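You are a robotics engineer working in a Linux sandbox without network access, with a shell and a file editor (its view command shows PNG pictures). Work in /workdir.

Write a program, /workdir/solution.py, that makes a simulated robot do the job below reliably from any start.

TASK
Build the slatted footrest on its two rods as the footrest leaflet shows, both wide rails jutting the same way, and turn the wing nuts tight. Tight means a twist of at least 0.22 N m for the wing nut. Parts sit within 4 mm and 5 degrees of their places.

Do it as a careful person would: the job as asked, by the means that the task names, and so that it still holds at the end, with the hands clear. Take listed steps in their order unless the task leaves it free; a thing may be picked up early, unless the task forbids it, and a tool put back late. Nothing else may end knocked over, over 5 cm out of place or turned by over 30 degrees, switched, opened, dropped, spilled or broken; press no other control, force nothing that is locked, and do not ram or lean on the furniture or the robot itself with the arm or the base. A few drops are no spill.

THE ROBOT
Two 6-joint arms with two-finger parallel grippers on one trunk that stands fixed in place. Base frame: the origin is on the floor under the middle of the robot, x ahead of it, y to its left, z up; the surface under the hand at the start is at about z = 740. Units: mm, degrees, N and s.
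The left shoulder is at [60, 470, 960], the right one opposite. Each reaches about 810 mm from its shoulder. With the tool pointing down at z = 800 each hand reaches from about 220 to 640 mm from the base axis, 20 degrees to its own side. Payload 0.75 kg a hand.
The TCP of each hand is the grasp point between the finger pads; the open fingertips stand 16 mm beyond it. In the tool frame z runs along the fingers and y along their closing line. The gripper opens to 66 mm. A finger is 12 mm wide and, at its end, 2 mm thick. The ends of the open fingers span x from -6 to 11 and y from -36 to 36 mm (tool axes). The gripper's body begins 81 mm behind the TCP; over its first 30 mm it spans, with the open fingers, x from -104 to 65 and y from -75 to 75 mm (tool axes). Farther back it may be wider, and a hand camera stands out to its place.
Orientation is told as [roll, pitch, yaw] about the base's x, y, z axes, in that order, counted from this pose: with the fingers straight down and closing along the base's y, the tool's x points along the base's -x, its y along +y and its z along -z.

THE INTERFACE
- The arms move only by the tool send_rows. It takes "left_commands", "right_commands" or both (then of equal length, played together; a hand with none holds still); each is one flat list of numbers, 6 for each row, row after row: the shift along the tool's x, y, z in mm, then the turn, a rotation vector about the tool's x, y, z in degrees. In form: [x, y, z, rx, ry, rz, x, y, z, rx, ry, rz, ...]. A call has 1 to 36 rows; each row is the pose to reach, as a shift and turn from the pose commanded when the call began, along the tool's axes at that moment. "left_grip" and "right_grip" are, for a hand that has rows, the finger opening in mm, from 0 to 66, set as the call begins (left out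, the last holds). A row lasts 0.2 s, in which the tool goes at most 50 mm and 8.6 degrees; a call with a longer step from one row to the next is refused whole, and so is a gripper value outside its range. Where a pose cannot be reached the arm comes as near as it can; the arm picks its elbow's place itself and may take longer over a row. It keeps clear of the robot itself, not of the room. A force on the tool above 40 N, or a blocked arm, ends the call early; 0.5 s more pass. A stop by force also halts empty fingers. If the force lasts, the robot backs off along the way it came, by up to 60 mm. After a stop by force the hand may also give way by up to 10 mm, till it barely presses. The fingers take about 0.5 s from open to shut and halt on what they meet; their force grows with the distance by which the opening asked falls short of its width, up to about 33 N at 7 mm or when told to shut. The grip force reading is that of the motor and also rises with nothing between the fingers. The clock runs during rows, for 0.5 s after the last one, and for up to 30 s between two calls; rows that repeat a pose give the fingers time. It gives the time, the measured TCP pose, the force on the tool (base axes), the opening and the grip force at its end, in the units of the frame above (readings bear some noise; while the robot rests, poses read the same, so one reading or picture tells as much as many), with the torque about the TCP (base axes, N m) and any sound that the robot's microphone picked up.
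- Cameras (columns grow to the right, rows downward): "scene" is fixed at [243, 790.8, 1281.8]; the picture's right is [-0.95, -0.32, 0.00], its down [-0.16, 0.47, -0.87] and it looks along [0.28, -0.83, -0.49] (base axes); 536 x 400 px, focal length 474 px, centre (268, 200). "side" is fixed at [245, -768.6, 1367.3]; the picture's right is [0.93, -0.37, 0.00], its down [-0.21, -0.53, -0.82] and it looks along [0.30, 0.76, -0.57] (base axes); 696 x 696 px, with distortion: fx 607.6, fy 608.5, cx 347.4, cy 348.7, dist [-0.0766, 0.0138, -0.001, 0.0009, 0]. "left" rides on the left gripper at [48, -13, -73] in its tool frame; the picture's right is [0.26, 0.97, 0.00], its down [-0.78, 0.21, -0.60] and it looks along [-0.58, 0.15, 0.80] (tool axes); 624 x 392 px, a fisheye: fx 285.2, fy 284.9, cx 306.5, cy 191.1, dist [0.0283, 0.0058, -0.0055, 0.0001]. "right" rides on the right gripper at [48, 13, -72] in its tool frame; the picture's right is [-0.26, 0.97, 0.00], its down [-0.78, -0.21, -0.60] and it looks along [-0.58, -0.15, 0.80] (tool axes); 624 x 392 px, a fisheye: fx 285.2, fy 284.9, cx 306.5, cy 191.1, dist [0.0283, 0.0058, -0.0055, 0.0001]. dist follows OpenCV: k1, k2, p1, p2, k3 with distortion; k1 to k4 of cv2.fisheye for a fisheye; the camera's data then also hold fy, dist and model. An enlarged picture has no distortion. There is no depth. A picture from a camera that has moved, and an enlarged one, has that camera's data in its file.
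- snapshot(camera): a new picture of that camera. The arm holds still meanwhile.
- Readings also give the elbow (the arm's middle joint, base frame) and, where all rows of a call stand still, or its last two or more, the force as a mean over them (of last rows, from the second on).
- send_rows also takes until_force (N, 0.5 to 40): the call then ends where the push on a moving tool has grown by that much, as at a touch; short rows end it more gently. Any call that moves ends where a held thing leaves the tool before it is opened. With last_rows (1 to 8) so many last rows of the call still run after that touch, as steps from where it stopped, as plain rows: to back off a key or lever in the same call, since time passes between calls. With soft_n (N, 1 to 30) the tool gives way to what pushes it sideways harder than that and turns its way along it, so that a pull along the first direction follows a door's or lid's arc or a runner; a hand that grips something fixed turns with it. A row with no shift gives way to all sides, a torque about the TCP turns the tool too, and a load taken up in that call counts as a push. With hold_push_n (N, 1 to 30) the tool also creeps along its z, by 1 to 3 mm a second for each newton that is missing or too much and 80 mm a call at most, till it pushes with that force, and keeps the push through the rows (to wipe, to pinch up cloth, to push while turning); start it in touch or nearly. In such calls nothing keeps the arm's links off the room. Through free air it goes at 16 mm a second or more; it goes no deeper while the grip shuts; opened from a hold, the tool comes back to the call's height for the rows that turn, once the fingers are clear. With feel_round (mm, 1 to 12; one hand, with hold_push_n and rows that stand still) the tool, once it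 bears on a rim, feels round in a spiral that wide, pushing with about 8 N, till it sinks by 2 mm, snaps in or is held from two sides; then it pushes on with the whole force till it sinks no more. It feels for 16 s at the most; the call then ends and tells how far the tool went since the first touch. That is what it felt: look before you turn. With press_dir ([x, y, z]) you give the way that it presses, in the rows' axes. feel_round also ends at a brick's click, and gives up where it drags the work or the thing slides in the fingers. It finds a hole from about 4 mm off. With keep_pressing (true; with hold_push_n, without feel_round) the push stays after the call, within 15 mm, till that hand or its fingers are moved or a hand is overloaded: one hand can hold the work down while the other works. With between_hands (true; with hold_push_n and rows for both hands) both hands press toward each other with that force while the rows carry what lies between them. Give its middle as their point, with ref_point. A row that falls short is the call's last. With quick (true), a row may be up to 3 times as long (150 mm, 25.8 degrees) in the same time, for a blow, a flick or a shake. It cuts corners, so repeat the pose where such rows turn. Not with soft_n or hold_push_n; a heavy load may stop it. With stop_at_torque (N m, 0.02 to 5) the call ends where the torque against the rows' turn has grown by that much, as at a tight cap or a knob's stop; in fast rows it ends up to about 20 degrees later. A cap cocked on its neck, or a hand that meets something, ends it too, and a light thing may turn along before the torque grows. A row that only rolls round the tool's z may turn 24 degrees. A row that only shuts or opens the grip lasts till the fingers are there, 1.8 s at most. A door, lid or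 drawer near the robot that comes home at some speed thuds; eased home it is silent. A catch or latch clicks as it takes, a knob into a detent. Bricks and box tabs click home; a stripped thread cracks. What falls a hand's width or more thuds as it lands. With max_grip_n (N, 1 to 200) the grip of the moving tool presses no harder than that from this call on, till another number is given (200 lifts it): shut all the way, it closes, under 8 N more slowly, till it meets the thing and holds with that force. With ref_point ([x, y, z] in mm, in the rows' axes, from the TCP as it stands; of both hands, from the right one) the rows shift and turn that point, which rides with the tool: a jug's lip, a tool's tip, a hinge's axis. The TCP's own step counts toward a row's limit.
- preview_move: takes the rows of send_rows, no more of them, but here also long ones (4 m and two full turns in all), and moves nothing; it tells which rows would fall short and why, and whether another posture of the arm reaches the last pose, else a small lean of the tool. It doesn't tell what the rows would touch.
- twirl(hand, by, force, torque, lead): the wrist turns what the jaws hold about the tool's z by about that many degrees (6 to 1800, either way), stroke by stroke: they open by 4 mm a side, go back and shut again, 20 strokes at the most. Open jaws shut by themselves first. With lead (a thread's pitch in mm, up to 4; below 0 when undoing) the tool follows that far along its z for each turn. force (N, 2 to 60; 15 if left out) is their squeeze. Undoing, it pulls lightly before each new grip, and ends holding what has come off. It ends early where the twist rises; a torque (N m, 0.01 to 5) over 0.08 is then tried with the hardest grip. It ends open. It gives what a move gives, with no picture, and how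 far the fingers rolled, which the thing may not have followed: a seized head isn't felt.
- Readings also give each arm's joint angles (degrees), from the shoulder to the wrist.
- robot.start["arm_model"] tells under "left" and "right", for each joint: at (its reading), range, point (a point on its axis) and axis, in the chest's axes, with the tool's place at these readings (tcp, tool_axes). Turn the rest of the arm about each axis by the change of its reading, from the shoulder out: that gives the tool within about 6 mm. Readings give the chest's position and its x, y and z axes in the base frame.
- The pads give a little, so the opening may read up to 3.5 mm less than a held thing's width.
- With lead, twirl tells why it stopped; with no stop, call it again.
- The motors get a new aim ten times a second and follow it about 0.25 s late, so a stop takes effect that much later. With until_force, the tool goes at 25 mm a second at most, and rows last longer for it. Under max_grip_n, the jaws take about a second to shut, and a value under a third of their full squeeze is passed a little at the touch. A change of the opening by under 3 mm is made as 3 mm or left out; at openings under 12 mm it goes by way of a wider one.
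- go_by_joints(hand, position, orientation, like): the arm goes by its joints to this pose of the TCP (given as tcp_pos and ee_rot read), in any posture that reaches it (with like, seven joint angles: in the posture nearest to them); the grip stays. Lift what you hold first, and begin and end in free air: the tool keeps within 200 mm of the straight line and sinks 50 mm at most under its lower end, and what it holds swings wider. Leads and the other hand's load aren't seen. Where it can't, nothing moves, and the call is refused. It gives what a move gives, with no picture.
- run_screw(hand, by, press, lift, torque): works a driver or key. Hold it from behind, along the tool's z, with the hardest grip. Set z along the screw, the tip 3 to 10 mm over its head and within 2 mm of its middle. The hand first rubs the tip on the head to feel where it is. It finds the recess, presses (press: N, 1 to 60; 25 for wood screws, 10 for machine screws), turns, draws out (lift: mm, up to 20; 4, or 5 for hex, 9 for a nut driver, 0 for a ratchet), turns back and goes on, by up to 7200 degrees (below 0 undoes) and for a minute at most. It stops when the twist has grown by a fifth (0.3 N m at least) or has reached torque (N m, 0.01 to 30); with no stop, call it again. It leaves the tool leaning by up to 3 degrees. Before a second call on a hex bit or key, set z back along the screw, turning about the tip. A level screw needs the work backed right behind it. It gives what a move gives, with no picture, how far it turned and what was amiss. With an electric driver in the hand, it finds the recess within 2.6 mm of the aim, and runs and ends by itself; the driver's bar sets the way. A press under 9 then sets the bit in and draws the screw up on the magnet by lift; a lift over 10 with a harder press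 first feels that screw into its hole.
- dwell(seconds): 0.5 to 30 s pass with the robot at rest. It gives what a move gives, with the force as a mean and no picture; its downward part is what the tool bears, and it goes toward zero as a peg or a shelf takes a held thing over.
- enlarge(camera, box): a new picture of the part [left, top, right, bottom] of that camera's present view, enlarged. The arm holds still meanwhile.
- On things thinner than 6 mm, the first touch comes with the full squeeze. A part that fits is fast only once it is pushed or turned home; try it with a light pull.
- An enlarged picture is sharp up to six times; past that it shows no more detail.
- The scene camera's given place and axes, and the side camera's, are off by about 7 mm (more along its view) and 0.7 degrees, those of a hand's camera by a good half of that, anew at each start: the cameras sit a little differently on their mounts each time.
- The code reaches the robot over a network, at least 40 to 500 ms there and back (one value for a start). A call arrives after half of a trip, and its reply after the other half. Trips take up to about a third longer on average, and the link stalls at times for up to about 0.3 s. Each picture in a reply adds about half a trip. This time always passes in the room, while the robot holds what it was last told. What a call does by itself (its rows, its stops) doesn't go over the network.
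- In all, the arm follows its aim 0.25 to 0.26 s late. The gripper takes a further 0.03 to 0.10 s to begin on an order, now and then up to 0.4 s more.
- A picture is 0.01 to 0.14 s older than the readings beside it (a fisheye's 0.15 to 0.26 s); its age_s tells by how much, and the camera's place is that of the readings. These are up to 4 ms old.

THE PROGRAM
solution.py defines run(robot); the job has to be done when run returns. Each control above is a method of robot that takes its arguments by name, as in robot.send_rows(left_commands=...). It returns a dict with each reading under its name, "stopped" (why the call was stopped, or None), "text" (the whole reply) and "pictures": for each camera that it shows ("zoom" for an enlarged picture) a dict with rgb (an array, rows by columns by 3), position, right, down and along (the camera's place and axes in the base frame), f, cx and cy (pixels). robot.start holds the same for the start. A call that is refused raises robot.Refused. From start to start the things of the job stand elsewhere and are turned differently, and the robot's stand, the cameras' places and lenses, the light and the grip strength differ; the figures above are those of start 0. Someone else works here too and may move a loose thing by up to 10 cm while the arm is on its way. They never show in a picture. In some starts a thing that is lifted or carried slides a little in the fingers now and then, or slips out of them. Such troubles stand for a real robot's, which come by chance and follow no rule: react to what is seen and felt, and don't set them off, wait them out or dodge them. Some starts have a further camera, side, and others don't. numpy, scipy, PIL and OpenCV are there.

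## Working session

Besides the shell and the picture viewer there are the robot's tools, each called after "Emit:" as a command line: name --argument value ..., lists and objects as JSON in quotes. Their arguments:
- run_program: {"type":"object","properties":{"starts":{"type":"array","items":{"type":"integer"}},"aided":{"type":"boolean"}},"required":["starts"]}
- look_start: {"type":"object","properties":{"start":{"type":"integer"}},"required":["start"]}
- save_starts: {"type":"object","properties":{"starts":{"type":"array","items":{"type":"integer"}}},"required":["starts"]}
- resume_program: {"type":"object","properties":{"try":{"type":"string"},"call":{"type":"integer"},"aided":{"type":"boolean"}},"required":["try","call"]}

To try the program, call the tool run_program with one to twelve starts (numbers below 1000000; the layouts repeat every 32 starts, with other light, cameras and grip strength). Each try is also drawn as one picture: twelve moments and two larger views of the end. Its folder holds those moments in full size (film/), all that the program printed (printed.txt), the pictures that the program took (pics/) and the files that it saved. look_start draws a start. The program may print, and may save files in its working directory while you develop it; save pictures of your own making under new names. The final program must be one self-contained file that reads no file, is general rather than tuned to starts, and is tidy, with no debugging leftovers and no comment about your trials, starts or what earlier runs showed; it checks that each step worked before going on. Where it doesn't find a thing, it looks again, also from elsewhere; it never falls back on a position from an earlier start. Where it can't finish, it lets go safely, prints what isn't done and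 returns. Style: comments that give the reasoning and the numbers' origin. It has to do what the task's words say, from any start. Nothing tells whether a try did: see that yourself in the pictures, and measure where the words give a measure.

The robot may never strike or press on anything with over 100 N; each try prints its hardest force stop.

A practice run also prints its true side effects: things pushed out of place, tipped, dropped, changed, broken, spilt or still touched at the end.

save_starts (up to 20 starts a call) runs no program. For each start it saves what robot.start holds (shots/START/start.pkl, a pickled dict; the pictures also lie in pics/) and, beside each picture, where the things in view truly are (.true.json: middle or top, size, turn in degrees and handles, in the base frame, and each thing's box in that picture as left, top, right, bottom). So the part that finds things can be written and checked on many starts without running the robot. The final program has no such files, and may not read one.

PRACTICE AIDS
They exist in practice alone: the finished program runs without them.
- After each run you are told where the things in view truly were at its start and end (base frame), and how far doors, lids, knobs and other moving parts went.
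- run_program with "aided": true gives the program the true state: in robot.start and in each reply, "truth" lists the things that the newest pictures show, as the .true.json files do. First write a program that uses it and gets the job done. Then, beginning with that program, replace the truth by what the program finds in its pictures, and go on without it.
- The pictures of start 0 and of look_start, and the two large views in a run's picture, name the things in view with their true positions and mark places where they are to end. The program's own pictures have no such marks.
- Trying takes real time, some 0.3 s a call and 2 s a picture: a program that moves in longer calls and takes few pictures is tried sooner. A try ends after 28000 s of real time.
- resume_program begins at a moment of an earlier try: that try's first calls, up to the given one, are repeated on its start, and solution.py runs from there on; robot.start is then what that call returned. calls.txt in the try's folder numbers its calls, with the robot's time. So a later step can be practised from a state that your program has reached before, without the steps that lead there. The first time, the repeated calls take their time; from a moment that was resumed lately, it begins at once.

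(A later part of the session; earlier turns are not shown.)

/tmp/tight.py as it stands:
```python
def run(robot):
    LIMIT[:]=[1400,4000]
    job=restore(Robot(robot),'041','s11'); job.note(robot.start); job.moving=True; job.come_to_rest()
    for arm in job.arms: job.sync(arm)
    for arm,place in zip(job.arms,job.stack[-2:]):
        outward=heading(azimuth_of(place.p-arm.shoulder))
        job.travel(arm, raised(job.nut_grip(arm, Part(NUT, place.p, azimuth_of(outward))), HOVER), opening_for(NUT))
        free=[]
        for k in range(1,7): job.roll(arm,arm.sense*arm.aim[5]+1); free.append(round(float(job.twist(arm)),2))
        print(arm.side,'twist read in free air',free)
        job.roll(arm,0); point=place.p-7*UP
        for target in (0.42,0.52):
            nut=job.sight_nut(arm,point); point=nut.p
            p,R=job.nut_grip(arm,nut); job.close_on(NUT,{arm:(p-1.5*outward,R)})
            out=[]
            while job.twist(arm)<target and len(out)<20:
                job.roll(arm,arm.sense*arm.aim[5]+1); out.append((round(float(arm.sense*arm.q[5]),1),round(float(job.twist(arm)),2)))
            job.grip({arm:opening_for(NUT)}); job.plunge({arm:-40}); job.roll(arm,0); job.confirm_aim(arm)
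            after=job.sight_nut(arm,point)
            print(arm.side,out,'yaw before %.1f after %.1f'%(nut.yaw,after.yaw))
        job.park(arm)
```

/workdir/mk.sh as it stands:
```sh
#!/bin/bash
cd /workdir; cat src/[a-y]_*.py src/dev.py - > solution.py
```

```bash
cd /workdir; cat src/a_base.py src/b_arm.py
```

```text
import copy
import functools
import itertools

import cv2
import numpy as np
from scipy import ndimage, sparse
from scipy.optimize import least_squares
from scipy.spatial.transform import Rotation

UP = np.array([0.0, 0.0, 1.0])
TOOL_DOWN = np.diag([-1.0, 1.0, -1.0])   # the tool's axes at orientation [0, 0, 0]
TABLE = 740.0                            # the surface's height, as the task gives it
WORK_AREA = np.array([[230, -470], [880, 465]])   # the part of the table between the shoulders that is searched


class Trouble(Exception):
    """A step did not work; the text says what was seen."""


def turn(rotvec):
    """Rotation matrices from rotation vectors in degrees."""
    return Rotation.from_rotvec(rotvec, degrees=True).as_matrix()


def turn_of(matrix):
    """Rotation vectors in degrees from rotation matrices."""
    return Rotation.from_matrix(matrix).as_rotvec(degrees=True)


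def heading(azimuth):
    return np.array([np.cos(np.radians(azimuth)), np.sin(np.radians(azimuth)), 0.0])


def azimuth_of(v):
    return np.degrees(np.arctan2(v[1], v[0]))


def wrap(angle, period=360.0):
    return (angle + period / 2) % period - period / 2


def unit(v):
    return v / np.linalg.norm(v, axis=-1, keepdims=True)


def stance(azimuth, lean, roll=0.0):
    """Tool axes with the fingers leaning from straight down toward the azimuth, then rolled about themselves.

    Without roll the jaws close level, across the azimuth, and the hand's camera is on the lower side."""
    return turn([0, 0, azimuth]) @ turn([0, -lean, 0]) @ TOOL_DOWN @ turn([0, 0, roll])


def skew(v):
    out = np.zeros(v.shape + (3,))
    out[..., 2, 1], out[..., 0, 2], out[..., 1, 0] = v[..., 0], v[..., 1], v[..., 2]
    return out - np.swapaxes(out, -1, -2)


def within(points, area):
    return ((points[..., :2] > area[0]) & (points[..., :2] < area[1])).all(-1)


# ---------------------------------------------------------------------------------------------------------------
# The arms. Joint angles q are always as the motors read them; `errors` turns them into true poses.
# ---------------------------------------------------------------------------------------------------------------
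JOINTS = [0, 1, 3, 4, 5, 6]   # the third of the seven listed joints is a dummy with no range
# How the soft joints fall short of their aims, from the shoulder to the wrist, measured on this type of arm.
DRAG = np.array([0.15, 0.8, 0.4, 0.15, 0.2, 0.3])          # degrees by which a moving joint stays behind
BREAKAWAY = np.array([0.33, 1.5, 0.55, 0.33, 0.35, 0.6])   # degrees of lead that a resting joint needs to start
SAG = np.array([0.0, 0.165, 0.17, 0.0, 0.0, 0.0])          # degrees for each N m that the arm's weight exerts
LINK_MASSES = (0.8, 0.32, 0.41, 0.12, 0.6)                 # kg, from the upper arm to the hand; they match that sag


class Arm:
    """One arm's geometry, its last readings and what it was last told."""

    def __init__(self, start, side):
        model = start["arm_model"][side]
        chest, axes = np.array(start["chest position"]), np.array(start["chest axes"])
        self.side = side
        self.at = np.array(model["at"])[JOINTS]
        self.limits = np.array(model["range"])[JOINTS]
        self.points = np.array(model["point"])[JOINTS] @ axes + chest
        self.axes = unit(np.array(model["axis"])[JOINTS] @ axes)
        self.tcp0 = np.array(model["tcp"]) @ axes + chest
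        self.tool0 = Rotation.from_matrix((np.array(model["tool_axes"]) @ axes).T).as_matrix()
        self.shoulder = self.points[1]
        self.sense = np.sign(self.axes[5] @ self.tool0[:, 2])   # the two arms' last joints count opposite ways
        self.hand_length = np.linalg.norm(self.tcp0 - self.points[4])
        picture = start["pictures"][side]
        self.eye = self.tool0.T @ (picture["position"] - self.tcp0)   # the camera, in the tool's frame
        self.eye_axes = self.tool0.T @ camera_axes(picture)
        # Six joint offsets, the camera's shift and turn on its mount, and the stand's height and two tilts.
        self.errors = np.zeros(15)
        self.read(start)
        self.goal = self.q.copy()   # where the joints are meant to be
        self.aim = self.q.copy()    # what the motors are told so that they get there

    def chain(self, q):
        """For rows of joint angles: the tool's places and axes as they would be read, the joints' axes and points."""
        q = np.atleast_2d(q)
        R, t = np.tile(np.eye(3), (len(q), 1, 1)), np.zeros((len(q), 3))
        axes, points = [], []
        for axis, point, angle in zip(self.axes, self.points, np.radians(q - self.at).T):
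            axes.append(R @ axis)
            points.append(R @ point + t)
            K = skew(axis)
            R = R @ (np.eye(3) + np.sin(angle)[:, None, None] * K + (1 - np.cos(angle))[:, None, None] * (K @ K))
            t = points[-1] - R @ point
        return R @ self.tcp0 + t, R @ self.tool0, np.stack(axes, 1), np.stack(points, 1)

    def jacobian(self, q):
        """The tool's pose, and its shift (mm) and turn (degrees) for one degree of each joint."""
        p, R, axes, points = (a[0] for a in self.chain(q))
        return p, R, np.r_[np.radians(np.cross(axes, p - points).T), axes.T]

    def fit_joints(self, p, R, seed):
        """Joint angles near the seed at which the tool is read to have this pose."""
        q = np.array(seed, float)
        for _ in range(40):
            p_now, R_now, J = self.jacobian(q)
            step = np.linalg.solve(J.T @ J + 1e-4 * np.eye(6), J.T @ np.r_[p - p_now, turn_of(R @ R_now.T)])
            q += step * min(1.0, 10 / (np.abs(step).max() + 1e-9))
            if np.abs(step).max() < 1e-3:
                break
        return q

    def true_poses(self, q, errors):
        p, R = self.chain(q + errors[:6])[:2]
        tilt = turn([*errors[13:], 0])
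        return p @ tilt.T + errors[12] * UP, tilt @ R

    def pose(self, q=None):
        """The tool's true place and axes, now or at other joint angles."""
        return tuple(a[0] for a in self.true_poses(self.q if q is None else q, self.errors))

    def astray(self):
        """Sag and the intended touches leave a hand up to 15 mm off. Farther off, the commanded pose is in doubt."""
        return np.linalg.norm(self.pose()[0] - self.pose(self.goal)[0]) > 25

    def solve(self, p, R, seed):
        """Joint angles for a true pose, or for the nearest one that doesn't stretch the arm straight (606 mm)."""
        back = turn([*self.errors[13:], 0]).T
        p, R = back @ (p - self.errors[12] * UP), back @ R
        wrist = p - self.hand_length * R[:, 2] - self.shoulder
        p = p - unit(wrist) * max(0.0, np.linalg.norm(wrist) - 602)
        return self.fit_joints(p, R, seed + self.errors[:6]) - self.errors[:6]

    def allows(self, q):
        """Within the joints' ranges, and on the near side of the straight wrist, which rows can't steer through."""
        in_range = ((q > self.limits[:, 0]) & (q < self.limits[:, 1])).all()
        return in_range and (q[..., 4] > 5).all() and (abs(q[..., 3]) < 130).all()

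    def cameras(self, q, errors=None):
        """The camera's true places and axes for rows of joint angles."""
        errors = self.errors if errors is None else errors
        p, R = self.true_poses(q, errors)
        return p + R @ (self.eye + errors[6:9]), R @ turn(errors[9:12]) @ self.eye_axes

    def joints_of(self, picture):
        """The joint angles from which a picture's camera data were reckoned."""
        R = camera_axes(picture) @ self.eye_axes.T
        return self.fit_joints(picture["position"] - R @ self.eye, R, self.q)

    def read(self, reply):
        # Joint angles come rounded to 0.1 degrees, a millimetre at the hand; the tool's pose refines them.
        q = np.array(reply[self.side + "_joint angles"])[JOINTS]
        p, R, J = self.jacobian(q)
        told = Rotation.from_euler("xyz", reply[self.side + "_ee_rot"], degrees=True).as_matrix() @ TOOL_DOWN
        miss = np.r_[reply[self.side + "_tcp_pos"] - p, turn_of(told @ R.T)]
        self.q = q + np.linalg.solve(J.T @ J + np.eye(6), J.T @ miss)
        self.gap = reply[self.side + "_finger_gap"]
        self.torque = np.array(reply[self.side + "_torque"])

    def bias(self, q):
        """For rows of joint angles: what to add to the aims to make up for the sag."""
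        p, R, axes, points = self.chain(q)
        middles = [0.3 * points[:, 1] + 0.7 * points[:, 2], (points[:, 2] + points[:, 3]) / 2,
                   (points[:, 3] + points[:, 4]) / 2, (points[:, 4] + points[:, 5]) / 2, p - 100 * R[:, :, 2]]
        torques = np.zeros((len(p), 6))
        for link, (mass, middle) in enumerate(zip(LINK_MASSES, middles), 2):
            lever = (middle[:, None] - points[:, :link]) / 1000
            torques[:, :link] += (np.cross(lever, -9.81 * mass * UP) * axes[:, :link]).sum(2)
        return -SAG * torques


def camera_axes(picture):
    return Rotation.from_matrix(np.c_[picture["right"], picture["down"], picture["along"]]).as_matrix()
```

```bash
cd /workdir; cat src/j_nuts.py src/z_run.py src/dev.py
```

```text
# ---------------------------------------------------------------------------------------------------------------
# Turning the wing nuts, and the job as a whole
# ---------------------------------------------------------------------------------------------------------------
# A leaning hand wobbles as it rolls. Under the full squeeze it would rock the stack; under 10 N it loses the nut.
LIGHT_GRIP = 14
# Twists as the wrist's motor reads them (N m). Its own friction adds up to 0.17, so 0.6 leaves a wide margin over
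# the 0.22 that is asked. A seated nut gains only 0.03 for each degree, so steps of some degrees are gentle.
SEATED, TIGHT = 0.3, 0.6
ROLL_END = 170.0   # the last joint ends at 175 degrees

# The leaflet's order, from the base rail up.
ORDER = [SPACER, SLAT, SPACER, SLAT, SPACER, RAIL, NUT]
ATTEMPTS = 7


class Job(Stacker):
    def nut_grip(self, arm, nut):
        """The wings between the fingers, and the hand as upright as the arm's reach allows."""
        outward = azimuth_of(nut.p - arm.shoulder)
        for lean in range(4, 40):
            pose = grip_pose(nut.p, stance(outward, lean, wrap(outward - nut.yaw, 180)), NUT_GRIP_HEIGHT)
            if overreach(arm, *raised(pose, 20)) < 0:
                break
        return pose

    def twist(self, arm):
        return -arm.torque @ arm.pose()[1][:, 2]

    def turn_nut(self, arm, step, twist):
        """Rolls in steps until the wrist ends or meets this twist; tells whether it has met it."""
        while self.twist(arm) < twist and arm.sense * arm.aim[5] < ROLL_END - 1:
            self.roll(arm, min(arm.sense * arm.aim[5] + step, ROLL_END))
            log('twist', arm.sense * arm.q[5], arm.sense * (arm.aim[5] - arm.q[5]), self.twist(arm), arm.gap)
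        return self.twist(arm) >= twist

    def tighten(self, arm, place):
        """Turns the nut down by half turns, looking at it before each new grip."""
        outward = heading(azimuth_of(place.p - arm.shoulder))
        self.travel(arm, raised(self.nut_grip(arm, Part(NUT, place.p, azimuth_of(outward))), HOVER), opening_for(NUT))
        point, tight, aim_off, plays = place.p - 3 * UP, False, -1.5, []
        while len(plays) < 7 or plays[-7] - plays[-1] > 1:   # six half turns should bring it down by 3.7 mm
            nut = self.sight_nut(arm, point)
            if nut is None:
                raise Trouble(f"no wing nut shows on the {arm.side} rod")
            point, play = nut.p, nut.p[2] - self.top_of(arm)
            plays.append(play)
            log('play', play)
            if tight:
                if play > 2.5:
                    raise Trouble(f"the {arm.side} wing nut binds above the rail")
                return
            try:
                p, R = self.nut_grip(arm, nut)
                self.close_on(NUT, {arm: (p + aim_off * outward, R)}, LIGHT_GRIP)
                # The jaws centre the hand sideways only. Its miss along them is made up for at the next grip.
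                aim_off -= 0.5 * ((arm.pose()[0] - p) @ outward + 1)
                if self.turn_nut(arm, 60 if play > 3 else 15, SEATED):
                    self.grip({arm: 0})
                    tight = self.turn_nut(arm, 4, TIGHT)
            except Trouble as trouble:
                print(f"Gripping the nut anew: {trouble}")
                log('Mishap', str(trouble))
            # The fingers go back above the wings. Opened wide instead, the lower one would catch the rail's edge.
            self.grip({arm: opening_for(NUT)})
            self.plunge({arm: -40})
            self.roll(arm, 0)
        raise Trouble(f"the {arm.side} wing nut does not get tight")

    def count_parts(self, attempt):
        """A part that was overlooked could be run into. One that stays hidden may show when others are gone."""
        if len(self.loose) + len(self.stack) < sum(KIT.values()) and attempt < 3:
            raise Trouble("not all parts were found")

    def begin(self, attempt):
        self.get_bearings(attempt)
        self.count_parts(attempt)

    def mount(self, shape, arms, attempt):
        """After a failed attempt the part may be on its rod after all, or lie anywhere."""
        place = self.place_for(shape, arms)
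        if not attempt:
            self.put_on(place, arms)
        elif not self.settle(place, arms):
            for arm in arms:
                self.park(arm)
            self.find_all(self.survey(attempt), may_be_tipped=True)
            self.count_parts(attempt)
            self.put_on(place, arms)
        if shape is NUT:
            self.tighten(arms[0], self.place_for(shape, arms))
        for arm in arms:
            self.park(arm)
        self.stack.append(place)

    def steps(self):
        """Each step's name and what does it. Each arm serves the rod on its own side; a bar takes both."""
        steps = [("finding the parts", self.begin)]
        for shape in ORDER:
            for arms in [self.arms] if shape.is_bar else [[self.left], [self.right]]:
                rods = "both rods" if shape.is_bar else f"the {arms[0].side} rod"
                steps.append((f"a {shape.name} on {rods}", functools.partial(self.mount, shape, arms)))
        return steps

    def succeeds(self, action, *arguments):
        try:
            action(*arguments)
            return True
        except (Trouble, self.robot.Refused) as trouble:
            print(f"Trouble: {trouble}")
            log('Trouble', str(trouble))
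            return False

    def persist(self, step):
        for attempt in range(ATTEMPTS):
            if self.succeeds(step, attempt):
                return True
            if not any(self.succeeds(self.let_go) for _ in range(3)):
                break
        return False


def run(robot):
    job = Job(robot)
    steps = job.steps()
    for number, (name, step) in enumerate(steps):
        if not job.persist(step):
            print("Not done: " + "; ".join(name for name, _ in steps[number:]))
            return
    print("The footrest is built and both wing nuts are tight.")

import pickle,os,time,json,glob
np.set_printoptions(precision=2,suppress=True,linewidth=200)
def V(*a): return np.array(a,float)
def START(): return int(os.getcwd().split('start')[-1])
def rep(arm,tag=''):
    p,R=arm.pose(); g,Rg=arm.pose(arm.goal)
    print(tag,arm.side,p.round(1),'err',(p-g).round(1),turn_of(R@Rg.T).round(1),'gap',arm.gap,'F',arm.force,'T',arm.torque)
def true_parts(s):
    th={}
    for f in glob.glob(f'/workdir/shots/{s%32}/pics/*.true.json'):
        for t in json.load(open(f))['things']: th[(t['name'],tuple(t['centre']))]=t
    out=[]
    for t in th.values():
        sh={'round spacer':SPACER,'wing nut':NUT,'footrest slat':SLAT,'wide beech rail':RAIL}.get(t['name'])
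        if sh: out.append(Part(sh,t['centre'][:2]+[740],t['yaw']+(180 if sh is RAIL else 0)))
    return out
class Pk(pickle.Pickler):
    def persistent_id(s,o):
        if isinstance(o,Shape): return ('shape',o.name)
        if type(o).__name__=='Robot': return ('robot',)
        if isinstance(o,type) and globals().get(o.__name__) is o and o.__module__ in('<run_path>','lib','__main__','builtins') and hasattr(o,'__dict__') and o.__name__ in('Arm','View','Lens','Part','Rig','Job','Bench','Stacker','Fitter'): return ('class',o.__name__)
class Up(pickle.Unpickler):
    robot=None
    def persistent_load(s,i):
        if i[0]=='shape': return {x.name:x for x in(SPACER,NUT,SLAT,RAIL,ROD,*TIPPED.values())}[i[1]]
        return s.robot if i[0]=='robot' else globals()[i[1]]
def dump(o,f): 
    with open(f,'wb') as h: Pk(h).dump(o)
def undump(f,robot=None):
    u=Up(open(f,'rb')); u.robot=robot; return u.load()
def overlay(view,parts,k=1,cols=((0,255,255),(255,0,255),(255,255,0),(0,255,0)),text=''):
    im=cv2.resize(view.rgb[...,::-1],None,fx=k,fy=k,interpolation=cv2.INTER_CUBIC)
    for p,c in zip(parts,itertools.cycle(cols)):
        pts,_=p.shape.edges((view.eye-p.p)@p.R); pts=p.at(pts); ok=view.sees(pts)&~hidden(p.solids(-.3),view.eye,pts)
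        for u in (view.pixels(pts[ok])+.5)*k-.5: cv2.circle(im,(int(u[0]*16),int(u[1]*16)),24,c,-1,cv2.LINE_AA,4)
    cv2.putText(im,text,(5,im.shape[0]-8),0,.7,(0,0,0),4); cv2.putText(im,text,(5,im.shape[0]-8),0,.7,(255,255,255),1)
    return im
LIMIT=[2000,3200]
CALLS=[0]; TRUTH=[None]; NLOG=[0]; CLOCK=[0]
class Enough(Exception): pass
class Robot:
    def __init__(s,r): s.r=r; s.start=r.start; s.Refused=r.Refused
    def __getattr__(s,n):
        f=getattr(s.r,n)
        def g(**k):
            if CALLS[0]>LIMIT[0] or CLOCK[0]>LIMIT[1]: raise Enough()
            o=f(**k); CALLS[0]+=1
            if o.get('truth'): TRUTH[0]=o['truth']
            if 'clock' in o: CLOCK[0]=o['clock']
            return o
        return g
def log(tag,*a):
    view=[x for x in a if isinstance(x,View)]; parts=[x for x in a if isinstance(x,Part)]
    t=' '.join(('%.2f'%x if isinstance(x,float) else str(x).replace('array','')) for x in a if not isinstance(x,(View,Part)))
    with open('log.txt','a') as f: print(CALLS[0],'%.0fs'%CLOCK[0],tag,t,file=f)
    if view: cv2.imwrite('L%04d_%s.jpg'%(CALLS[0],tag),overlay(view[0],parts,text=tag+' '+t[:40]))
def checkpoint(job,name):
    dump((job,CALLS[0]),'ck_%s.pkl'%name); log('CHECKPOINT',name)
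def restore(robot,run,name):
    job,CALLS[0]=undump(glob.glob(f'/workdir/runs/{run}_start{START()}/ck_{name}.pkl')[0],robot); job.left.sense,job.right.sense=-1,1; return job
def become(job,cls):
    job.__class__=cls; return job
def tr(name,near):
    c=[t for t in TRUTH[0] or [] if t['name']==name]
    return min(c,key=lambda t:np.linalg.norm(V(*t['centre'])-near)) if c else None
def keep_views(cls):
    old=cls.survey
    def survey(self,poses):
        v=old(self,poses); dump((self,v),'views_%04d.pkl'%CALLS[0]); return v
    cls.survey=survey
```

```bash
cd /workdir; cat src/g_rig.py src/h_job.py
```

```text
# ---------------------------------------------------------------------------------------------------------------
# Moving and looking
# ---------------------------------------------------------------------------------------------------------------
class Rig:
    """Both arms with their cameras. All poses are in the calibrated frame."""

    def __init__(self, robot):
        self.robot = robot
        self.left, self.right = self.arms = [Arm(robot.start, side) for side in ("left", "right")]
        self.lenses = {arm: Lens(robot.start["pictures"][arm.side]) for arm in self.arms}
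        self.moving = False

    def other(self, arm):
        return self.right if arm is self.left else self.left

    def note(self, reply):
        for arm in self.arms:
            arm.read(reply)
        return reply

    def come_to_rest(self):
        """The soft joints are still on their way when a fast move's reply comes."""
        for _ in range(6):
            if not self.moving:
                return
            before = np.array([arm.q for arm in self.arms])
            self.note(self.robot.dwell(seconds=0.5))
            self.moving = np.abs([arm.q for arm in self.arms] - before).max() > 0.5

    def confirm_aim(self, arm):
        """Rows count from the commanded pose, which no reading gives. An absolute aim makes it known."""
        p, R = (a[0] for a in arm.chain(arm.aim)[:2])
        angles = Rotation.from_matrix(R @ TOOL_DOWN).as_euler("xyz", degrees=True)
        try:
            self.note(self.robot.go_by_joints(hand=arm.side, position=p.tolist(), orientation=angles.tolist(),
                                              like=np.insert(arm.aim, 2, 0.0).tolist()))
            return True
        except self.robot.Refused:
            return False

    def sync(self, arm):
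        """Starts afresh from where the arm is."""
        arm.goal, arm.aim = arm.q.copy(), arm.q + arm.bias(arm.q)[0]
        if not self.confirm_aim(arm):
            arm.aim = arm.q.copy()   # a stop sets the commanded pose to the measured one

    def play(self, aims, grips=None, **options):
        """Sends joint aims {arm: rows of angles} as tool rows."""
        count, self.moving = max(len(rows) for rows in aims.values()), True
        for first in range(0, count, 36):
            call, ends = dict(options, quick=True), {}
            for arm, rows in aims.items():
                part = rows[np.minimum(np.arange(first, min(first + 36, count)), len(rows) - 1)]
                p, R = arm.chain(np.r_[[arm.aim], part])[:2]
                call[arm.side + "_commands"] = np.c_[(p[1:] - p[0]) @ R[0], turn_of(R[0].T @ R[1:])].ravel().tolist()
                if grips and arm in grips and first == 0:
                    call[arm.side + "_grip"] = float(grips[arm])
                ends[arm] = part[-1]
            stopped = self.note(self.robot.send_rows(**call))["stopped"]
            for arm in aims:
                arm.aim = ends[arm]
            if stopped:
                for arm in aims:
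                    self.sync(arm)
                raise Trouble(f"a move was {stopped}")

    def follow(self, paths, grips=None, shake=0):
        """Runs joint paths {arm: rows}, aiming ahead by what sag and friction will take off.

        Friction leaves a joint anywhere within its breakaway angle. A dying shake of so many rows at the end
        leaves it near the middle of that band."""
        aims = {}
        for arm, path in paths.items():
            way = np.clip(np.diff(np.r_[[arm.goal], path], axis=0) / 0.1, -1, 1)
            rows = path + arm.bias(path) + DRAG * way
            rest = path[-1] + arm.bias(path[-1])
            if shake:
                size = np.geomspace(np.array([2.0, 1.3, 2.0, 2.0, 2.0, 1.6]), 0.45, shake) * BREAKAWAY
                sign = (-1.0) ** np.arange(shake)[:, None] * np.array([1, 1, -1, 1, 1, 1])
                aims[arm] = np.r_[rows, rest + size * sign, rest]
            else:
                aims[arm] = np.r_[rows, rows[-1:], rest]
            arm.goal = path[-1]
        self.play(aims, grips)
        if any(arm.astray() for arm in paths):
            self.come_to_rest()
        astray = [arm for arm in paths if arm.astray()]
        for arm in astray:
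            self.sync(arm)
        if astray:
            raise Trouble(f"the {astray[0].side} hand did not get where it was sent")

    def paths(self, plans, speed):
        """Joint rows along straight lines through {arm: poses}. Both arms pass their poses at the same moments."""
        paths = {arm: [arm.goal] for arm in plans}
        for targets in zip(*plans.values()):
            legs = [(arm, *arm.pose(paths[arm][-1]), p, R) for arm, (p, R) in zip(plans, targets)]
            count = int(max(max(np.linalg.norm(p - p0), 3 * np.linalg.norm(turn_of(R @ R0.T)))
                            for _, p0, R0, p, R in legs) / (0.2 * speed)) + 1
            for arm, p0, R0, p, R in legs:
                path, w = paths[arm], turn_of(R @ R0.T)
                path += [path[-1]] * (len(path) > 1)   # a repeated row keeps the corner from being cut
                for s in np.arange(1, count + 1) / count:
                    path.append(arm.solve(p0 + s * (p - p0), turn(s * w) @ R0, path[-1]))
        return {arm: np.array(path[1:]) for arm, path in paths.items()}

    def move(self, plans, grips=None, speed=200.0, shake=0):
        self.follow(self.paths(plans, speed), grips, shake)

    def plunge(self, depths):
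        """Lowers by {arm: mm} with the shoulders alone. Friction holds the other joints, so the aim is kept."""
        paths = {}
        for arm, depth in depths.items():
            lever = np.linalg.norm((arm.pose()[0] - arm.shoulder)[:2])
            arm.goal = arm.q.copy()
            paths[arm] = arm.q + np.linspace(0, np.degrees(depth / lever), 8)[1:, None] * np.eye(6)[1]
        self.follow(paths)

    def roll(self, arm, angle):
        """Turns the last joint alone to this angle, which counts clockwise as seen from behind the fingers."""
        change = arm.sense * angle - arm.aim[5]
        steps = np.linspace(0, change, int(abs(change) / 20) + 2)[1:]
        self.play({arm: arm.aim + np.r_[steps, change][:, None] * np.eye(6)[5]})
        arm.goal = arm.q.copy()

    def grip(self, grips, force=200):
        self.play({arm: arm.aim[None] for arm in grips}, grips, max_grip_n=force)

    def look(self, arm, point=None, radius=0.0):
        """The camera's whole picture, or an enlargement of what lies within the radius of a point."""
        self.come_to_rest()   # a picture is up to 0.26 s older than the readings that place it
        if point is None:
            return View(arm, self.robot.snapshot(camera=arm.side)["pictures"][arm.side], self.other(arm))
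        eye, axes = (a[0] for a in arm.cameras(arm.q))
        lens = self.lenses[arm]
        half = np.clip(lens.f[0] * radius / np.linalg.norm(point - eye), 40, 190)
        middle = np.clip(lens.pixels((point - eye) @ axes), half, lens.size - half)
        box = [int(edge) for edge in (*(middle - half), *(middle + half))]
        return View(arm, self.robot.enlarge(camera=arm.side, box=box)["pictures"]["zoom"], self.other(arm))


# ---------------------------------------------------------------------------------------------------------------
# Handling the parts on the table
# ---------------------------------------------------------------------------------------------------------------
# x, y, z, azimuth, lean and roll of the left hand; the right one mirrors it. The poses cover the work area from
# above the rods, and swing every joint far enough for its offset to show.
SURVEY = [(330, 300, 1000, -20, -15, 0), (450, 330, 960, -15, -20, 0), (450, 200, 960, -35, -10, 0),
          (540, 190, 960, -30, 20, 0), (560, 200, 960, -30, 25, 75), (580, 250, 960, -25, 30, 150),
          (480, 250, 1050, -25, 0, 100), (380, 190, 960, -75, 15, 0), (420, 300, 960, 20, 10, 0),
          (480, 300, 960, -20, 0, -75), (520, 330, 960, -20, 10, -150), (330, 220, 960, -40, -10, -40)]
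PARKED = (330, 380, 960, -20, 10, 0)
HOVER = 45.0   # the hand looks at a part from this height; the fingertips then pass over everything that lies flat
FULL_LEAN = 42   # degrees; leaning farther, the hand's camera would come down on the table


def mirrored(arm, x, y, z, azimuth, lean, roll):
    side = np.sign(arm.shoulder[1])
    return np.array([x, side * y, z], float), stance(side * azimuth, lean, side * roll)


def opening_for(shape):
    """Enough to clear the part by some millimetres on each side, and no more, since neighbours may lie close."""
    return min(66.0, shape.width + (10 if shape.is_bar else 16))


class Bench(Rig):
    """The robot together with what it knows of the things on the table."""

    def __init__(self, robot):
        super().__init__(robot)
        self.base, self.rods, self.clutter = None, {}, np.zeros((0, 3))
        self.stack, self.loose = [], []       # the parts on the rods, the base rail first, and those on the table
        self.loads, self.origins = {}, {}     # for each hand: what it holds, in its frame, and as it lay
        self.failed_grips = []

    def survey(self, attempt):
        """Pictures of the work area; each further attempt takes them from other places."""
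        shift = (25 * heading(135 * attempt) + 12 * UP) * (attempt > 0)
        views = []
        for pose in SURVEY:
            self.move({arm: [mirrored(arm, *pose[:3] + shift, *pose[3:])] for arm in self.arms},
                      {arm: 12 for arm in self.arms})   # nearly shut, the fingers hide least
            views += [self.look(arm) for arm in self.arms]
        self.move({arm: [mirrored(arm, *PARKED)] for arm in self.arms})
        return views

    def find_all(self, views, may_be_tipped=False):
        if len(self.stack) <= 1:   # later the base rail is covered, and the rods are sighted for each part anyway
            found = find_base(views)
            if found is None:
                raise Trouble("the rail with the two rods was not found")
            self.base, self.rods, self.stack = found[0], dict(zip(self.arms, found[1])), [found[0]]
        self.loose = find_loose(views, self.stack, may_be_tipped)
        self.clutter = self.clutter[distance(self.covers(), self.clutter) > 15]
        log('found', sorted((p.shape.name[0]+p.shape.name[-3:], *p.p[:2].round().astype(int).tolist(), round(p.yaw)) for p in self.loose))

    def get_bearings(self, attempt):
        """Calibrates the arms and finds everything."""
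        for arm in self.arms:
            self.sync(arm)
        views = self.survey(attempt)
        sightings = matched_features(views)
        calibrate(views, self.arms, sightings, (80, 40, 20, 10, 5, 3, 2, 2))
        self.find_all(views)
        points = calibrate(views, self.arms, with_landmarks(sightings, views, self.parts()), (5, 3, 2))
        log('calibrated', len(points))
        # Whatever else stands up from the table, the leaflet above all, is known only by its features.
        self.clutter = points[points[:, 2] > TABLE + 6]
        self.find_all(views)

    def parts(self, but=None):
        return [part for part in (*self.stack, *self.rods.values(), *self.loose) if part is not but]

    def obstacles(self, but=None):
        return np.concatenate([STAND, self.clutter, *(part.outline() for part in self.parts(but))])

    def covers(self, but=None):
        return [s for part in self.parts(but) for s in part.solids()]

    def travel(self, arm, pose, opening=None, shake=0):
        """Up, across and down. Takes the shortest way that leaves 30 mm of room, so loads are carried low."""
        start, obstacles = arm.pose(arm.goal), self.obstacles()
        load = self.loads[arm].solids() if arm in self.loads else ()
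        middle = (start[0] + pose[0]) / 2
        outward = turn([0, 0, azimuth_of(middle - arm.shoulder) - facing(pose[1])]) @ pose[1]
        vias = [[]] + [[(np.array([x, y, middle[2]]), R)] for x in (middle[0], 400, 340)
                       for y, R in ((middle[1], outward), (start[0][1], start[1]))]
        lowest = max(start[0][2], pose[0][2])
        routes = []
        for height, via in itertools.product([lowest, *np.arange(lowest + 35, 990, 35)], vias):
            route = [start] + [raised(corner, height - corner[0][2]) for corner in (start, *via, pose)] + [pose]
            route = [b for a, b in zip(route, route[1:]) if np.linalg.norm(b[0] - a[0]) > 2 or b is pose]
            routes.append((len(between([start] + route, 10)) + (height - lowest) / 5 * bool(load), route))
        gap, best, best_cost = max(arm.gap, opening or 0), None, np.inf
        least = min(2, clearance(arm, [start, pose], gap, obstacles, load) - 1)   # the ends themselves may be tight
        for cost, route in sorted(routes, key=lambda entry: entry[0]):
            if cost >= best_cost:
                break
            rooms = [clearance(arm, [step], gap, obstacles, load) for step in between([start] + route, 20)]
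            cost += (np.clip(30 - np.array(rooms), 0, None) ** 2).sum() / 20
            if cost < best_cost and min(rooms) > max(least, -4):
                path = self.paths({arm: route}, 200)
                if arm.allows(path[arm]):
                    best, best_cost = path, cost
        if best is None:
            raise Trouble(f"no free way for the {arm.side} arm")
        self.follow(best, opening and {arm: opening}, shake)

    def carry(self, poses):
        """Takes a load to {arm: pose}. Two hands with a bar between them go up, across and down together."""
        if len(poses) == 1:
            return self.travel(*next(iter(poses.items())))
        routes = {arm: (arm.pose(arm.goal), pose) for arm, pose in poses.items()}
        self.move({arm: [raised(a, max(0, b[0][2] - a[0][2])), raised(b, max(0, a[0][2] - b[0][2])), b]
                   for arm, (a, b) in routes.items()}, speed=120)

    def park(self, arm):
        self.confirm_aim(arm)   # where jaws open under strain, the robot takes back its command by the strain
        self.travel(arm, mirrored(arm, *PARKED))

    def withdraw(self, arms):
        """Opens the jaws wherever they are, lifts them straight up and parks."""
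        self.grip({arm: min(66, arm.gap + 14) for arm in arms})
        poses = {arm: arm.pose(arm.goal) for arm in arms}
        self.move({arm: [raised((p, R), np.clip(PARKED[2] - p[2], 0, 80))] for arm, (p, R) in poses.items()}, speed=80)
        for arm in arms:
            self.park(arm)

    def plan_grips(self, arms, part, lean=0, further_parts=()):
        """Poses {arm: pose} for taking the part, and their cost; infinite where there is no room."""
        obstacles = np.concatenate([self.obstacles(part), *(other.outline() for other in further_parts)])
        poses, total = {}, 0.0
        for arm in arms:
            choices = (grip_choices(arm, part, lean) if len(arms) == 1
                       else end_grip_choices(part, part.hole_near(arm.shoulder)))
            for failed in self.failed_grips:   # what didn't work is tried from another place or side
                choices = [(cost + 15 * alike(pose, failed), pose) for cost, pose in choices]
            poses[arm], cost = best_grip(arm, choices, opening_for(part.shape), obstacles)
            total += cost
        return poses, total

    def look_before_gripping(self, arm, part, pose):
        """The part as the hand's own camera finds it; measured so, the calibration's errors drop out."""
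        shape = part.shape
        ahead = pose[0] + 90 * heading(facing(pose[1]))   # of a bar's holes, the camera sees the one ahead of the hand
        pivot = part.hole_near(ahead) + (12 if shape.kind is NUT else LAYER) * UP
        view = self.look(arm) if shape.is_bar else self.look(arm, part.at(pivot), 45)
        fit = Fit(view, part, [5, 5, 2, 0, 0, shape.twist], pivot, covers=self.covers(part))
        # A bar that was pushed along itself still fits with its long edges; only its hole tells.
        hole = Fit(view, fit.part, [0.5, 0.5, 0.5, 0, 0, 0], pivot, 8) if shape.is_bar else fit
        log('hover', shape.name, fit.support, hole.support, fit.point - part.at(pivot), view, fit.part)
        if min(fit.support, hole.support + 0.2 * shape.is_bar) < shape.least_support:
            raise Trouble(f"the {shape.name} is not where it was seen")
        return fit.part

    def close_on(self, shape, poses, force=200):
        """From above, brings the open jaws to {arm: pose} and shuts them on a part."""
        self.move({arm: [raised(pose, 30)] for arm, pose in poses.items()}, shake=8)
        self.move({arm: [pose] for arm, pose in poses.items()}, speed=40)
        log('down', [arm.pose()[0] - poses[arm][0] for arm in poses])
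        if shape.kind is NUT:
            self.grip({arm: shape.width + 4 for arm in poses})
        else:
            self.come_to_rest()
        log('loose', [(arm.gap, arm.pose()[0] - poses[arm][0]) for arm in poses])
        # Friction in the shoulder ends a descent some millimetres high, up to 9 at full stretch.
        short = {arm: arm.pose()[0][2] - p[2] for arm, (p, R) in poses.items()}
        if shape.kind is NUT:   # nearly shut, the jaws slide down beside it to its flange, or to the table
            self.plunge({arm: short[arm] + 10 for arm in poses})
            log('flange', [(arm.gap, arm.pose()[0] - poses[arm][0]) for arm in poses])
        elif max(short.values()) > 4.5:   # the same friction takes as much again off a second try
            self.plunge({arm: 2 * short[arm] + 2 for arm in poses})
            log('deeper', [(arm.gap, arm.pose()[0] - poses[arm][0]) for arm in poses])
        self.grip({arm: 0 for arm in poses}, force)
        log('shut', [(arm.gap, arm.pose()[0] - poses[arm][0]) for arm in poses])
        for arm in poses:
            if not -4 < arm.gap - shape.width < 2:   # the pads give by up to 3.5 mm
                raise Trouble(f"the jaws shut to {arm.gap} mm on the {shape.name}")

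    def pick(self, arms, part, lean=0):
        poses, cost = self.plan_grips(arms, part, lean)
        if cost == np.inf:
            raise Trouble(f"no room for the fingers round the {part.shape.name}")
        self.failed_grips += poses.values()   # until the part is seen to be in the hand
        for arm in arms:
            self.travel(arm, raised(poses[arm], HOVER), opening_for(part.shape))
        seen = {arm: self.look_before_gripping(arm, part, poses[arm]) for arm in arms}
        for arm, (p, R) in poses.items():
            change = seen[arm].R @ part.R.T
            poses[arm] = seen[arm].p + change @ (p - part.p), change @ R
        self.close_on(part.shape, poses)
        for arm in arms:
            self.loads[arm], self.origins[arm] = seen[arm].seen_from(*arm.pose()), seen[arm]
            self.loads[arm].p[1] *= part.shape.is_bar   # the jaws have drawn a small part to their middle
        self.loose.remove(part)
        self.move({arm: [raised(pose, HOVER)] for arm, pose in poses.items()}, speed=80)
        for arm in arms:
            self.check_load(arm)
        del self.failed_grips[-len(arms):]

    def check_load(self, arm):
        """Measures how the part sits in the hand."""
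        load = self.loads[arm]
        p, R = arm.pose()
        pivot = (np.array([0, 0, 5.0]) - load.p) @ load.R * (1, 0, 0) * load.shape.is_bar + 10 * UP
        view = self.look(arm) if load.shape.is_bar else self.look(arm, load.carried(p, R).at(pivot), 40)
        pose = view.tools[arm]
        twist = load.shape.twist
        fit = Fit(view, load.carried(*pose), [3, 3, 3, 3, 3, twist], pivot)
        if fit.support < load.shape.least_support + 0.1:   # it may have slid, swung or squared itself between the pads
            turns = [[0, angle, 0] for angle in range(-24, 25, 8)]
            turns += [sign * np.array(change) for change in ([12, 0, 0], [0, 0, 2.5 * twist]) for sign in (1, -1)]
            swung = [load.carried(-PAD, np.eye(3)).carried(PAD, turn(change)) for change in turns]
            fit = max([fit] + [Fit(view, part.carried(*pose), [8, 8, 10, 4, 4, twist], pivot) for part in swung],
                      key=lambda fit: fit.support)
        log('load', load.shape.name, fit.support, fit.point - load.carried(*pose).at(pivot),
            turn_of(fit.part.R @ load.carried(*pose).R.T), 'up', fit.part.R[:, 2], 'in', fit.part.seen_from(*pose).at(pivot), arm.gap, view, fit.part)
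        if fit.support < load.shape.least_support - 0.1:
            raise Trouble(f"the {load.shape.name} does not sit in the {arm.side} hand as it should")
        self.loads[arm] = fit.part.seen_from(*pose)
        if arm.gap < load.shape.width - 4.5:
            raise Trouble(f"the {load.shape.name} is slipping out of the {arm.side} hand")

    def holding(self, arm, part):
        """The pose in which the hand has its load where the given part is."""
        R = part.R @ self.loads[arm].R.T
        return part.p - R @ self.loads[arm].p, R

    def free_spot(self, arm, takers, lean, pitch=0):
        """Where to lay the load so that the takers can get it: near the middle, between the robot and the rail.

        With a pitch, the load is set down turned by that much about the jaws' closing line."""
        load, obstacles = self.loads[arm], self.obstacles()
        shape = load.shape
        if shape is SPACER:
            yaws = [azimuth_of([380, 0, 0] - arm.shoulder) - facing(load.R.T)]
        elif isinstance(shape, Tipped):
            yaws = range(0, 360, 30)
        elif shape is RAIL:
            yaws = [self.base.yaw]
        else:   # a slat along the base rail, a nut with its wings across it
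            yaws = [self.base.yaw + flip - 90 * (shape is NUT) for flip in (0, 180)]
        pitched = Part(shape, [0, 0, 0]).carried(0, turn([0, pitch, 0]))
        spots = [pitched.carried(np.array([x, y, TABLE - pitched.outline()[:, 2].min()]), turn([0, 0, yaw]))
                 for x in range(290, 471, 15) for y in range(-120, 81, 20) for yaw in yaws]

        def twist(spot):
            p, R = self.holding(arm, spot)
            return abs(wrap(facing(R) - azimuth_of(p - arm.shoulder)))

        for spot in sorted(spots, key=lambda spot: np.hypot(spot.p[0] - 400, spot.p[1]) + twist(spot) / 2):
            if (twist(spot) < 160 and distance(spot.solids(), obstacles).min() > 25
                    and best_grip(arm, [(0, self.holding(arm, spot))], opening_for(shape), obstacles)[1] < 8
                    and self.plan_grips(takers, spot, lean)[1] < 22):
                return spot
        raise Trouble(f"no free spot for the {shape.name}")

    def lay_down(self, arm, spot):
        self.travel(arm, raised(self.holding(arm, spot), HOVER - 10))
        self.check_load(arm)
        pose = self.holding(arm, spot)
        self.move({arm: [raised(pose, -3)]}, speed=40)   # a little deeper, so that the table is sure to bear it
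        part = self.loads.pop(arm).carried(*arm.pose())
        log('laid', part.p - spot.p, part.R[:, 2])
        self.loose.append(Part(part.shape, [*part.p[:2], TABLE], part.yaw))
        self.grip({arm: opening_for(part.shape)})
        self.move({arm: [raised(pose, HOVER)]}, speed=100)
        return self.loose[-1]

    def stand_up(self, part, arm):
        """Takes a tipped part with the hand leaning one way and sets it down leaning the other way.

        The housing opposite the camera allows 35 degrees that way. That leaves a nut 38 degrees short of upright,
        and from within 55 it rocks onto its flange by itself."""
        if self.plan_grips([arm], part, FULL_LEAN)[1] >= 24:   # it doesn't lie right for the whole lean
            self.pick([arm], part, FULL_LEAN)
            part = self.lay_down(arm, self.free_spot(arm, [arm], FULL_LEAN))
        self.pick([arm], part, FULL_LEAN)
        fingers = self.loads[arm].R[2]   # their direction in the part's frame
        lean = np.degrees(np.arctan2(fingers[0], -fingers[2]))
        spot = self.free_spot(arm, [], 0, lean + np.copysign(35, lean))
        self.lay_down(arm, spot)
        body = part.shape.body.carried(spot.p, spot.R)
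        self.loose[-1] = Part(body.shape, [*body.p[:2], TABLE], body.yaw)
        self.park(arm)
```

```bash
cd /workdir; sed -i 's/len(out)<20:/len(out)<45:/; s/job.roll(arm,arm.sense\*arm.aim\[5\]+1); out.append/job.roll(arm,arm.sense*arm.aim[5]+1.5); out.append/' /tmp/tight.py; cat /tmp/tight.py | grep -n "45\|1.5"; ./mk.sh < /tmp/tight.py
```

```text
14:            p,R=job.nut_grip(arm,nut); job.close_on(NUT,{arm:(p-1.5*outward,R)})
16:            while job.twist(arm)<target and len(out)<45:
17:                job.roll(arm,arm.sense*arm.aim[5]+1.5); out.append((round(float(arm.sense*arm.q[5]),1),round(float(job.twist(arm)),2)))
```

Emit:
resume_program --try "041_start156" --call 988 --aided true

```text
start 156: the program crashed; ended at 2117 s after 158 calls; force stops 0; side effects: none; picture: runs/045_start156/film.png
truly, at the start (base frame, mm): round spacer middle [537.0, 251.0, 750.0], turned 119.0 degrees; round spacer middle [539.0, 317.0, 750.0], turned 72.0 degrees; footrest slat middle [530.0, -178.0, 750.0], turned 177.0 degrees; round spacer middle [672.0, 149.0, 750.0], turned 97.0 degrees; round spacer middle [601.0, 344.0, 750.0], turned 99.0 degrees; footrest slat middle [520.0, -271.0, 750.0], turned -178.0 degrees; round spacer middle [653.0, 206.0, 750.0], turned 78.0 degrees; round spacer middle [620.0, 271.0, 750.0], turned 64.0 degrees; wide beech rail middle [535.0, -352.0, 750.0], turned 178.0 degrees; wing nut middle [339.0, 155.0, 752.0], turned 80.0 degrees; wing nut middle [365.0, 259.0, 752.0], turned 106.0 degrees; locking peg middle [469.0, 526.0, 760.0], turned 90.0 degrees; rail with two rods middle [557.0, 30.0, 817.0], turned -90.0 degrees; peg rest middle [472.0, 550.0, 750.0], turned -90.0 degrees; locking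 peg middle [469.0, 574.0, 760.0], turned 90.0 degrees; tote side middle [541.0, 580.0, 788.0], turned -90.0 degrees
truly, at the end (base frame, mm): round spacer middle [547.0, 140.0, 810.0], turned 78.0 degrees; round spacer middle [547.0, 141.0, 850.0], turned 80.0 degrees; footrest slat middle [548.0, 30.0, 790.0], turned -90.0 degrees; round spacer middle [547.0, -78.0, 770.0], turned 61.0 degrees; round spacer middle [547.0, -78.0, 850.0], turned 60.0 degrees; footrest slat middle [547.0, 30.0, 830.0], turned -90.0 degrees; round spacer middle [547.0, 140.0, 770.0], turned 78.0 degrees; round spacer middle [547.0, -79.0, 810.0], turned 34.0 degrees; wide beech rail middle [557.0, 31.0, 870.0], turned -90.0 degrees; wing nut middle [548.0, -79.0, 892.0], turned -11.0 degrees; wing nut middle [548.0, 141.0, 892.0], turned 110.0 degrees; rail with two rods middle [558.0, 31.0, 817.0], turned -90.0 degrees; locking peg middle [469.0, 526.0, 760.0], turned 90.0 degrees; locking peg middle [469.0, 574.0, 760.0], turned 90.0 degrees; peg rest middle [472.0, 550.0, 750.0], turned -90.0 degrees; footrest leaflet middle [845.0, 15.0, 873.0], turned -90.0 degrees
left twist read in free air [0.01, 0.01, -0.0, -0.01, 0.04, 0.04]
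left [(32.1, 0.19), (33.5, 0.15), (35.0, 0.13), (36.6, 0.14), (38.4, 0.13), (40.1, 0.14), (41.4, 0.11), (43.3, 0.1), (45.4, -0.02), (46.9, -0.04), (48.1, 0.06), (49.2, 0.04), (50.5, 0.15), (52.1, 0.13), (53.0, 0.13), (54.5, 0.18), (55.9, 0.25), (56.9, 0.29), (58.6, 0.29), (59.7, 0.4), (60.6, 0.4), (61.8, 0.44)] yaw before 111.4 after 110.5
left [(33.0, 0.17), (34.5, 0.13), (36.5, 0.05), (38.4, -0.02), (39.7, 0.02), (41.4, -0.02), (42.6, 0.01), (44.2, 0.04), (45.6, 0.04), (46.9, 0.06), (48.1, 0.09), (49.7, 0.12), (51.0, 0.18), (52.3, 0.18), (53.9, 0.2), (55.2, 0.25), (56.1, 0.36), (57.1, 0.37), (58.1, 0.45), (59.3, 0.53)] yaw before 110.4 after 109.5
right twist read in free air [0.02, -0.01, 0.03, 0.03, -0.0, 0.01]
right [(44.7, 0.18), (46.6, 0.17), (48.1, 0.2), (49.5, 0.18), (51.2, 0.15), (53.0, 0.09), (54.5, 0.12), (56.1, 0.09), (57.7, 0.09), (59.5, 0.05), (60.8, 0.06), (62.6, 0.05), (64.0, 0.02), (64.9, 0.09), (66.2, 0.11), (67.5, 0.16), (68.7, 0.2), (70.0, 0.28), (70.8, 0.33), (71.9, 0.37), (73.5, 0.38), (74.7, 0.44)] yaw before 169.3 after 168.2
Traceback (most recent call last):
  File "solution.py", line 1784, in run
    job.roll(arm,arm.sense*arm.aim[5]+1.5); out.append((round(float(arm.sense*arm.q[5]),1),round(float(job.twist(arm)),2)))
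    ~~~~~~~~^^^^^^^^^^^^^^^^^^^^^^^^^^^^^^
  File "solution.py", line 1033, in roll
    self.play({arm: arm.aim + np.r_[steps, change][:, None] * np.eye(6)[5]})
    ~~~~~~~~~^^^^^^^^^^^^^^^^^^^^^^^^^^^^^^^^^^^^^^^^^^^^^^^^^^^^^^^^^^^^^^^
  File "solution.py", line 975, in play
    raise Trouble(f"a move was {stopped}")
<run_path>.Trouble: a move was stopped in row 2 (right hand): the held thing left the tool; the commanded pose is now the measured one
```

```bash
cd /workdir; ls runs/041_start156 | head -20; grep -o "wing nut middle \[[^]]*\], turned [-0-9.]* degrees" -r runs/041_start156/*.txt | tail -6; tail -5 runs/045_start156/log.txt; tail -8 runs/045_start156/calls.txt | cut -c1-300
```

```text
L0054_hover.jpg
L0060_load.jpg
L0064_load.jpg
L0065_rod.jpg
L0068_load.jpg
L0069_rod.jpg
L0073_load.jpg
L0079_mounted.jpg
L0084_hover.jpg
L0090_load.jpg
L0093_load.jpg
L0101_hover.jpg
L0107_load.jpg
L0111_load.jpg
L0112_rod.jpg
L0115_load.jpg
L0116_rod.jpg
L0120_load.jpg
L0126_mounted.jpg
L0131_hover.jpg
1112 2065s nut 0.82 [549.76 -83.7  880.85] 168.21
1114 2072s down [([ 0.09, -1.27, -1.98])]
1115 2074s loose [(20.4, ([ 0.08, -1.18, -1.58]))]
1116 2077s flange [(20.4, ([ 0.49, -0.67, -0.48]))]
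1117 2078s shut [(15.2, ([ 0.55, -0.29, -0.56]))]
1139 2106.9 s send_rows
1140 2108.3 s send_rows
1141 2109.6 s send_rows
1142 2110.9 s send_rows
1143 2112.2 s send_rows
1144 2113.6 s send_rows
1145 2115.3 s send_rows
1146 2116.5 s go_by_joints
```

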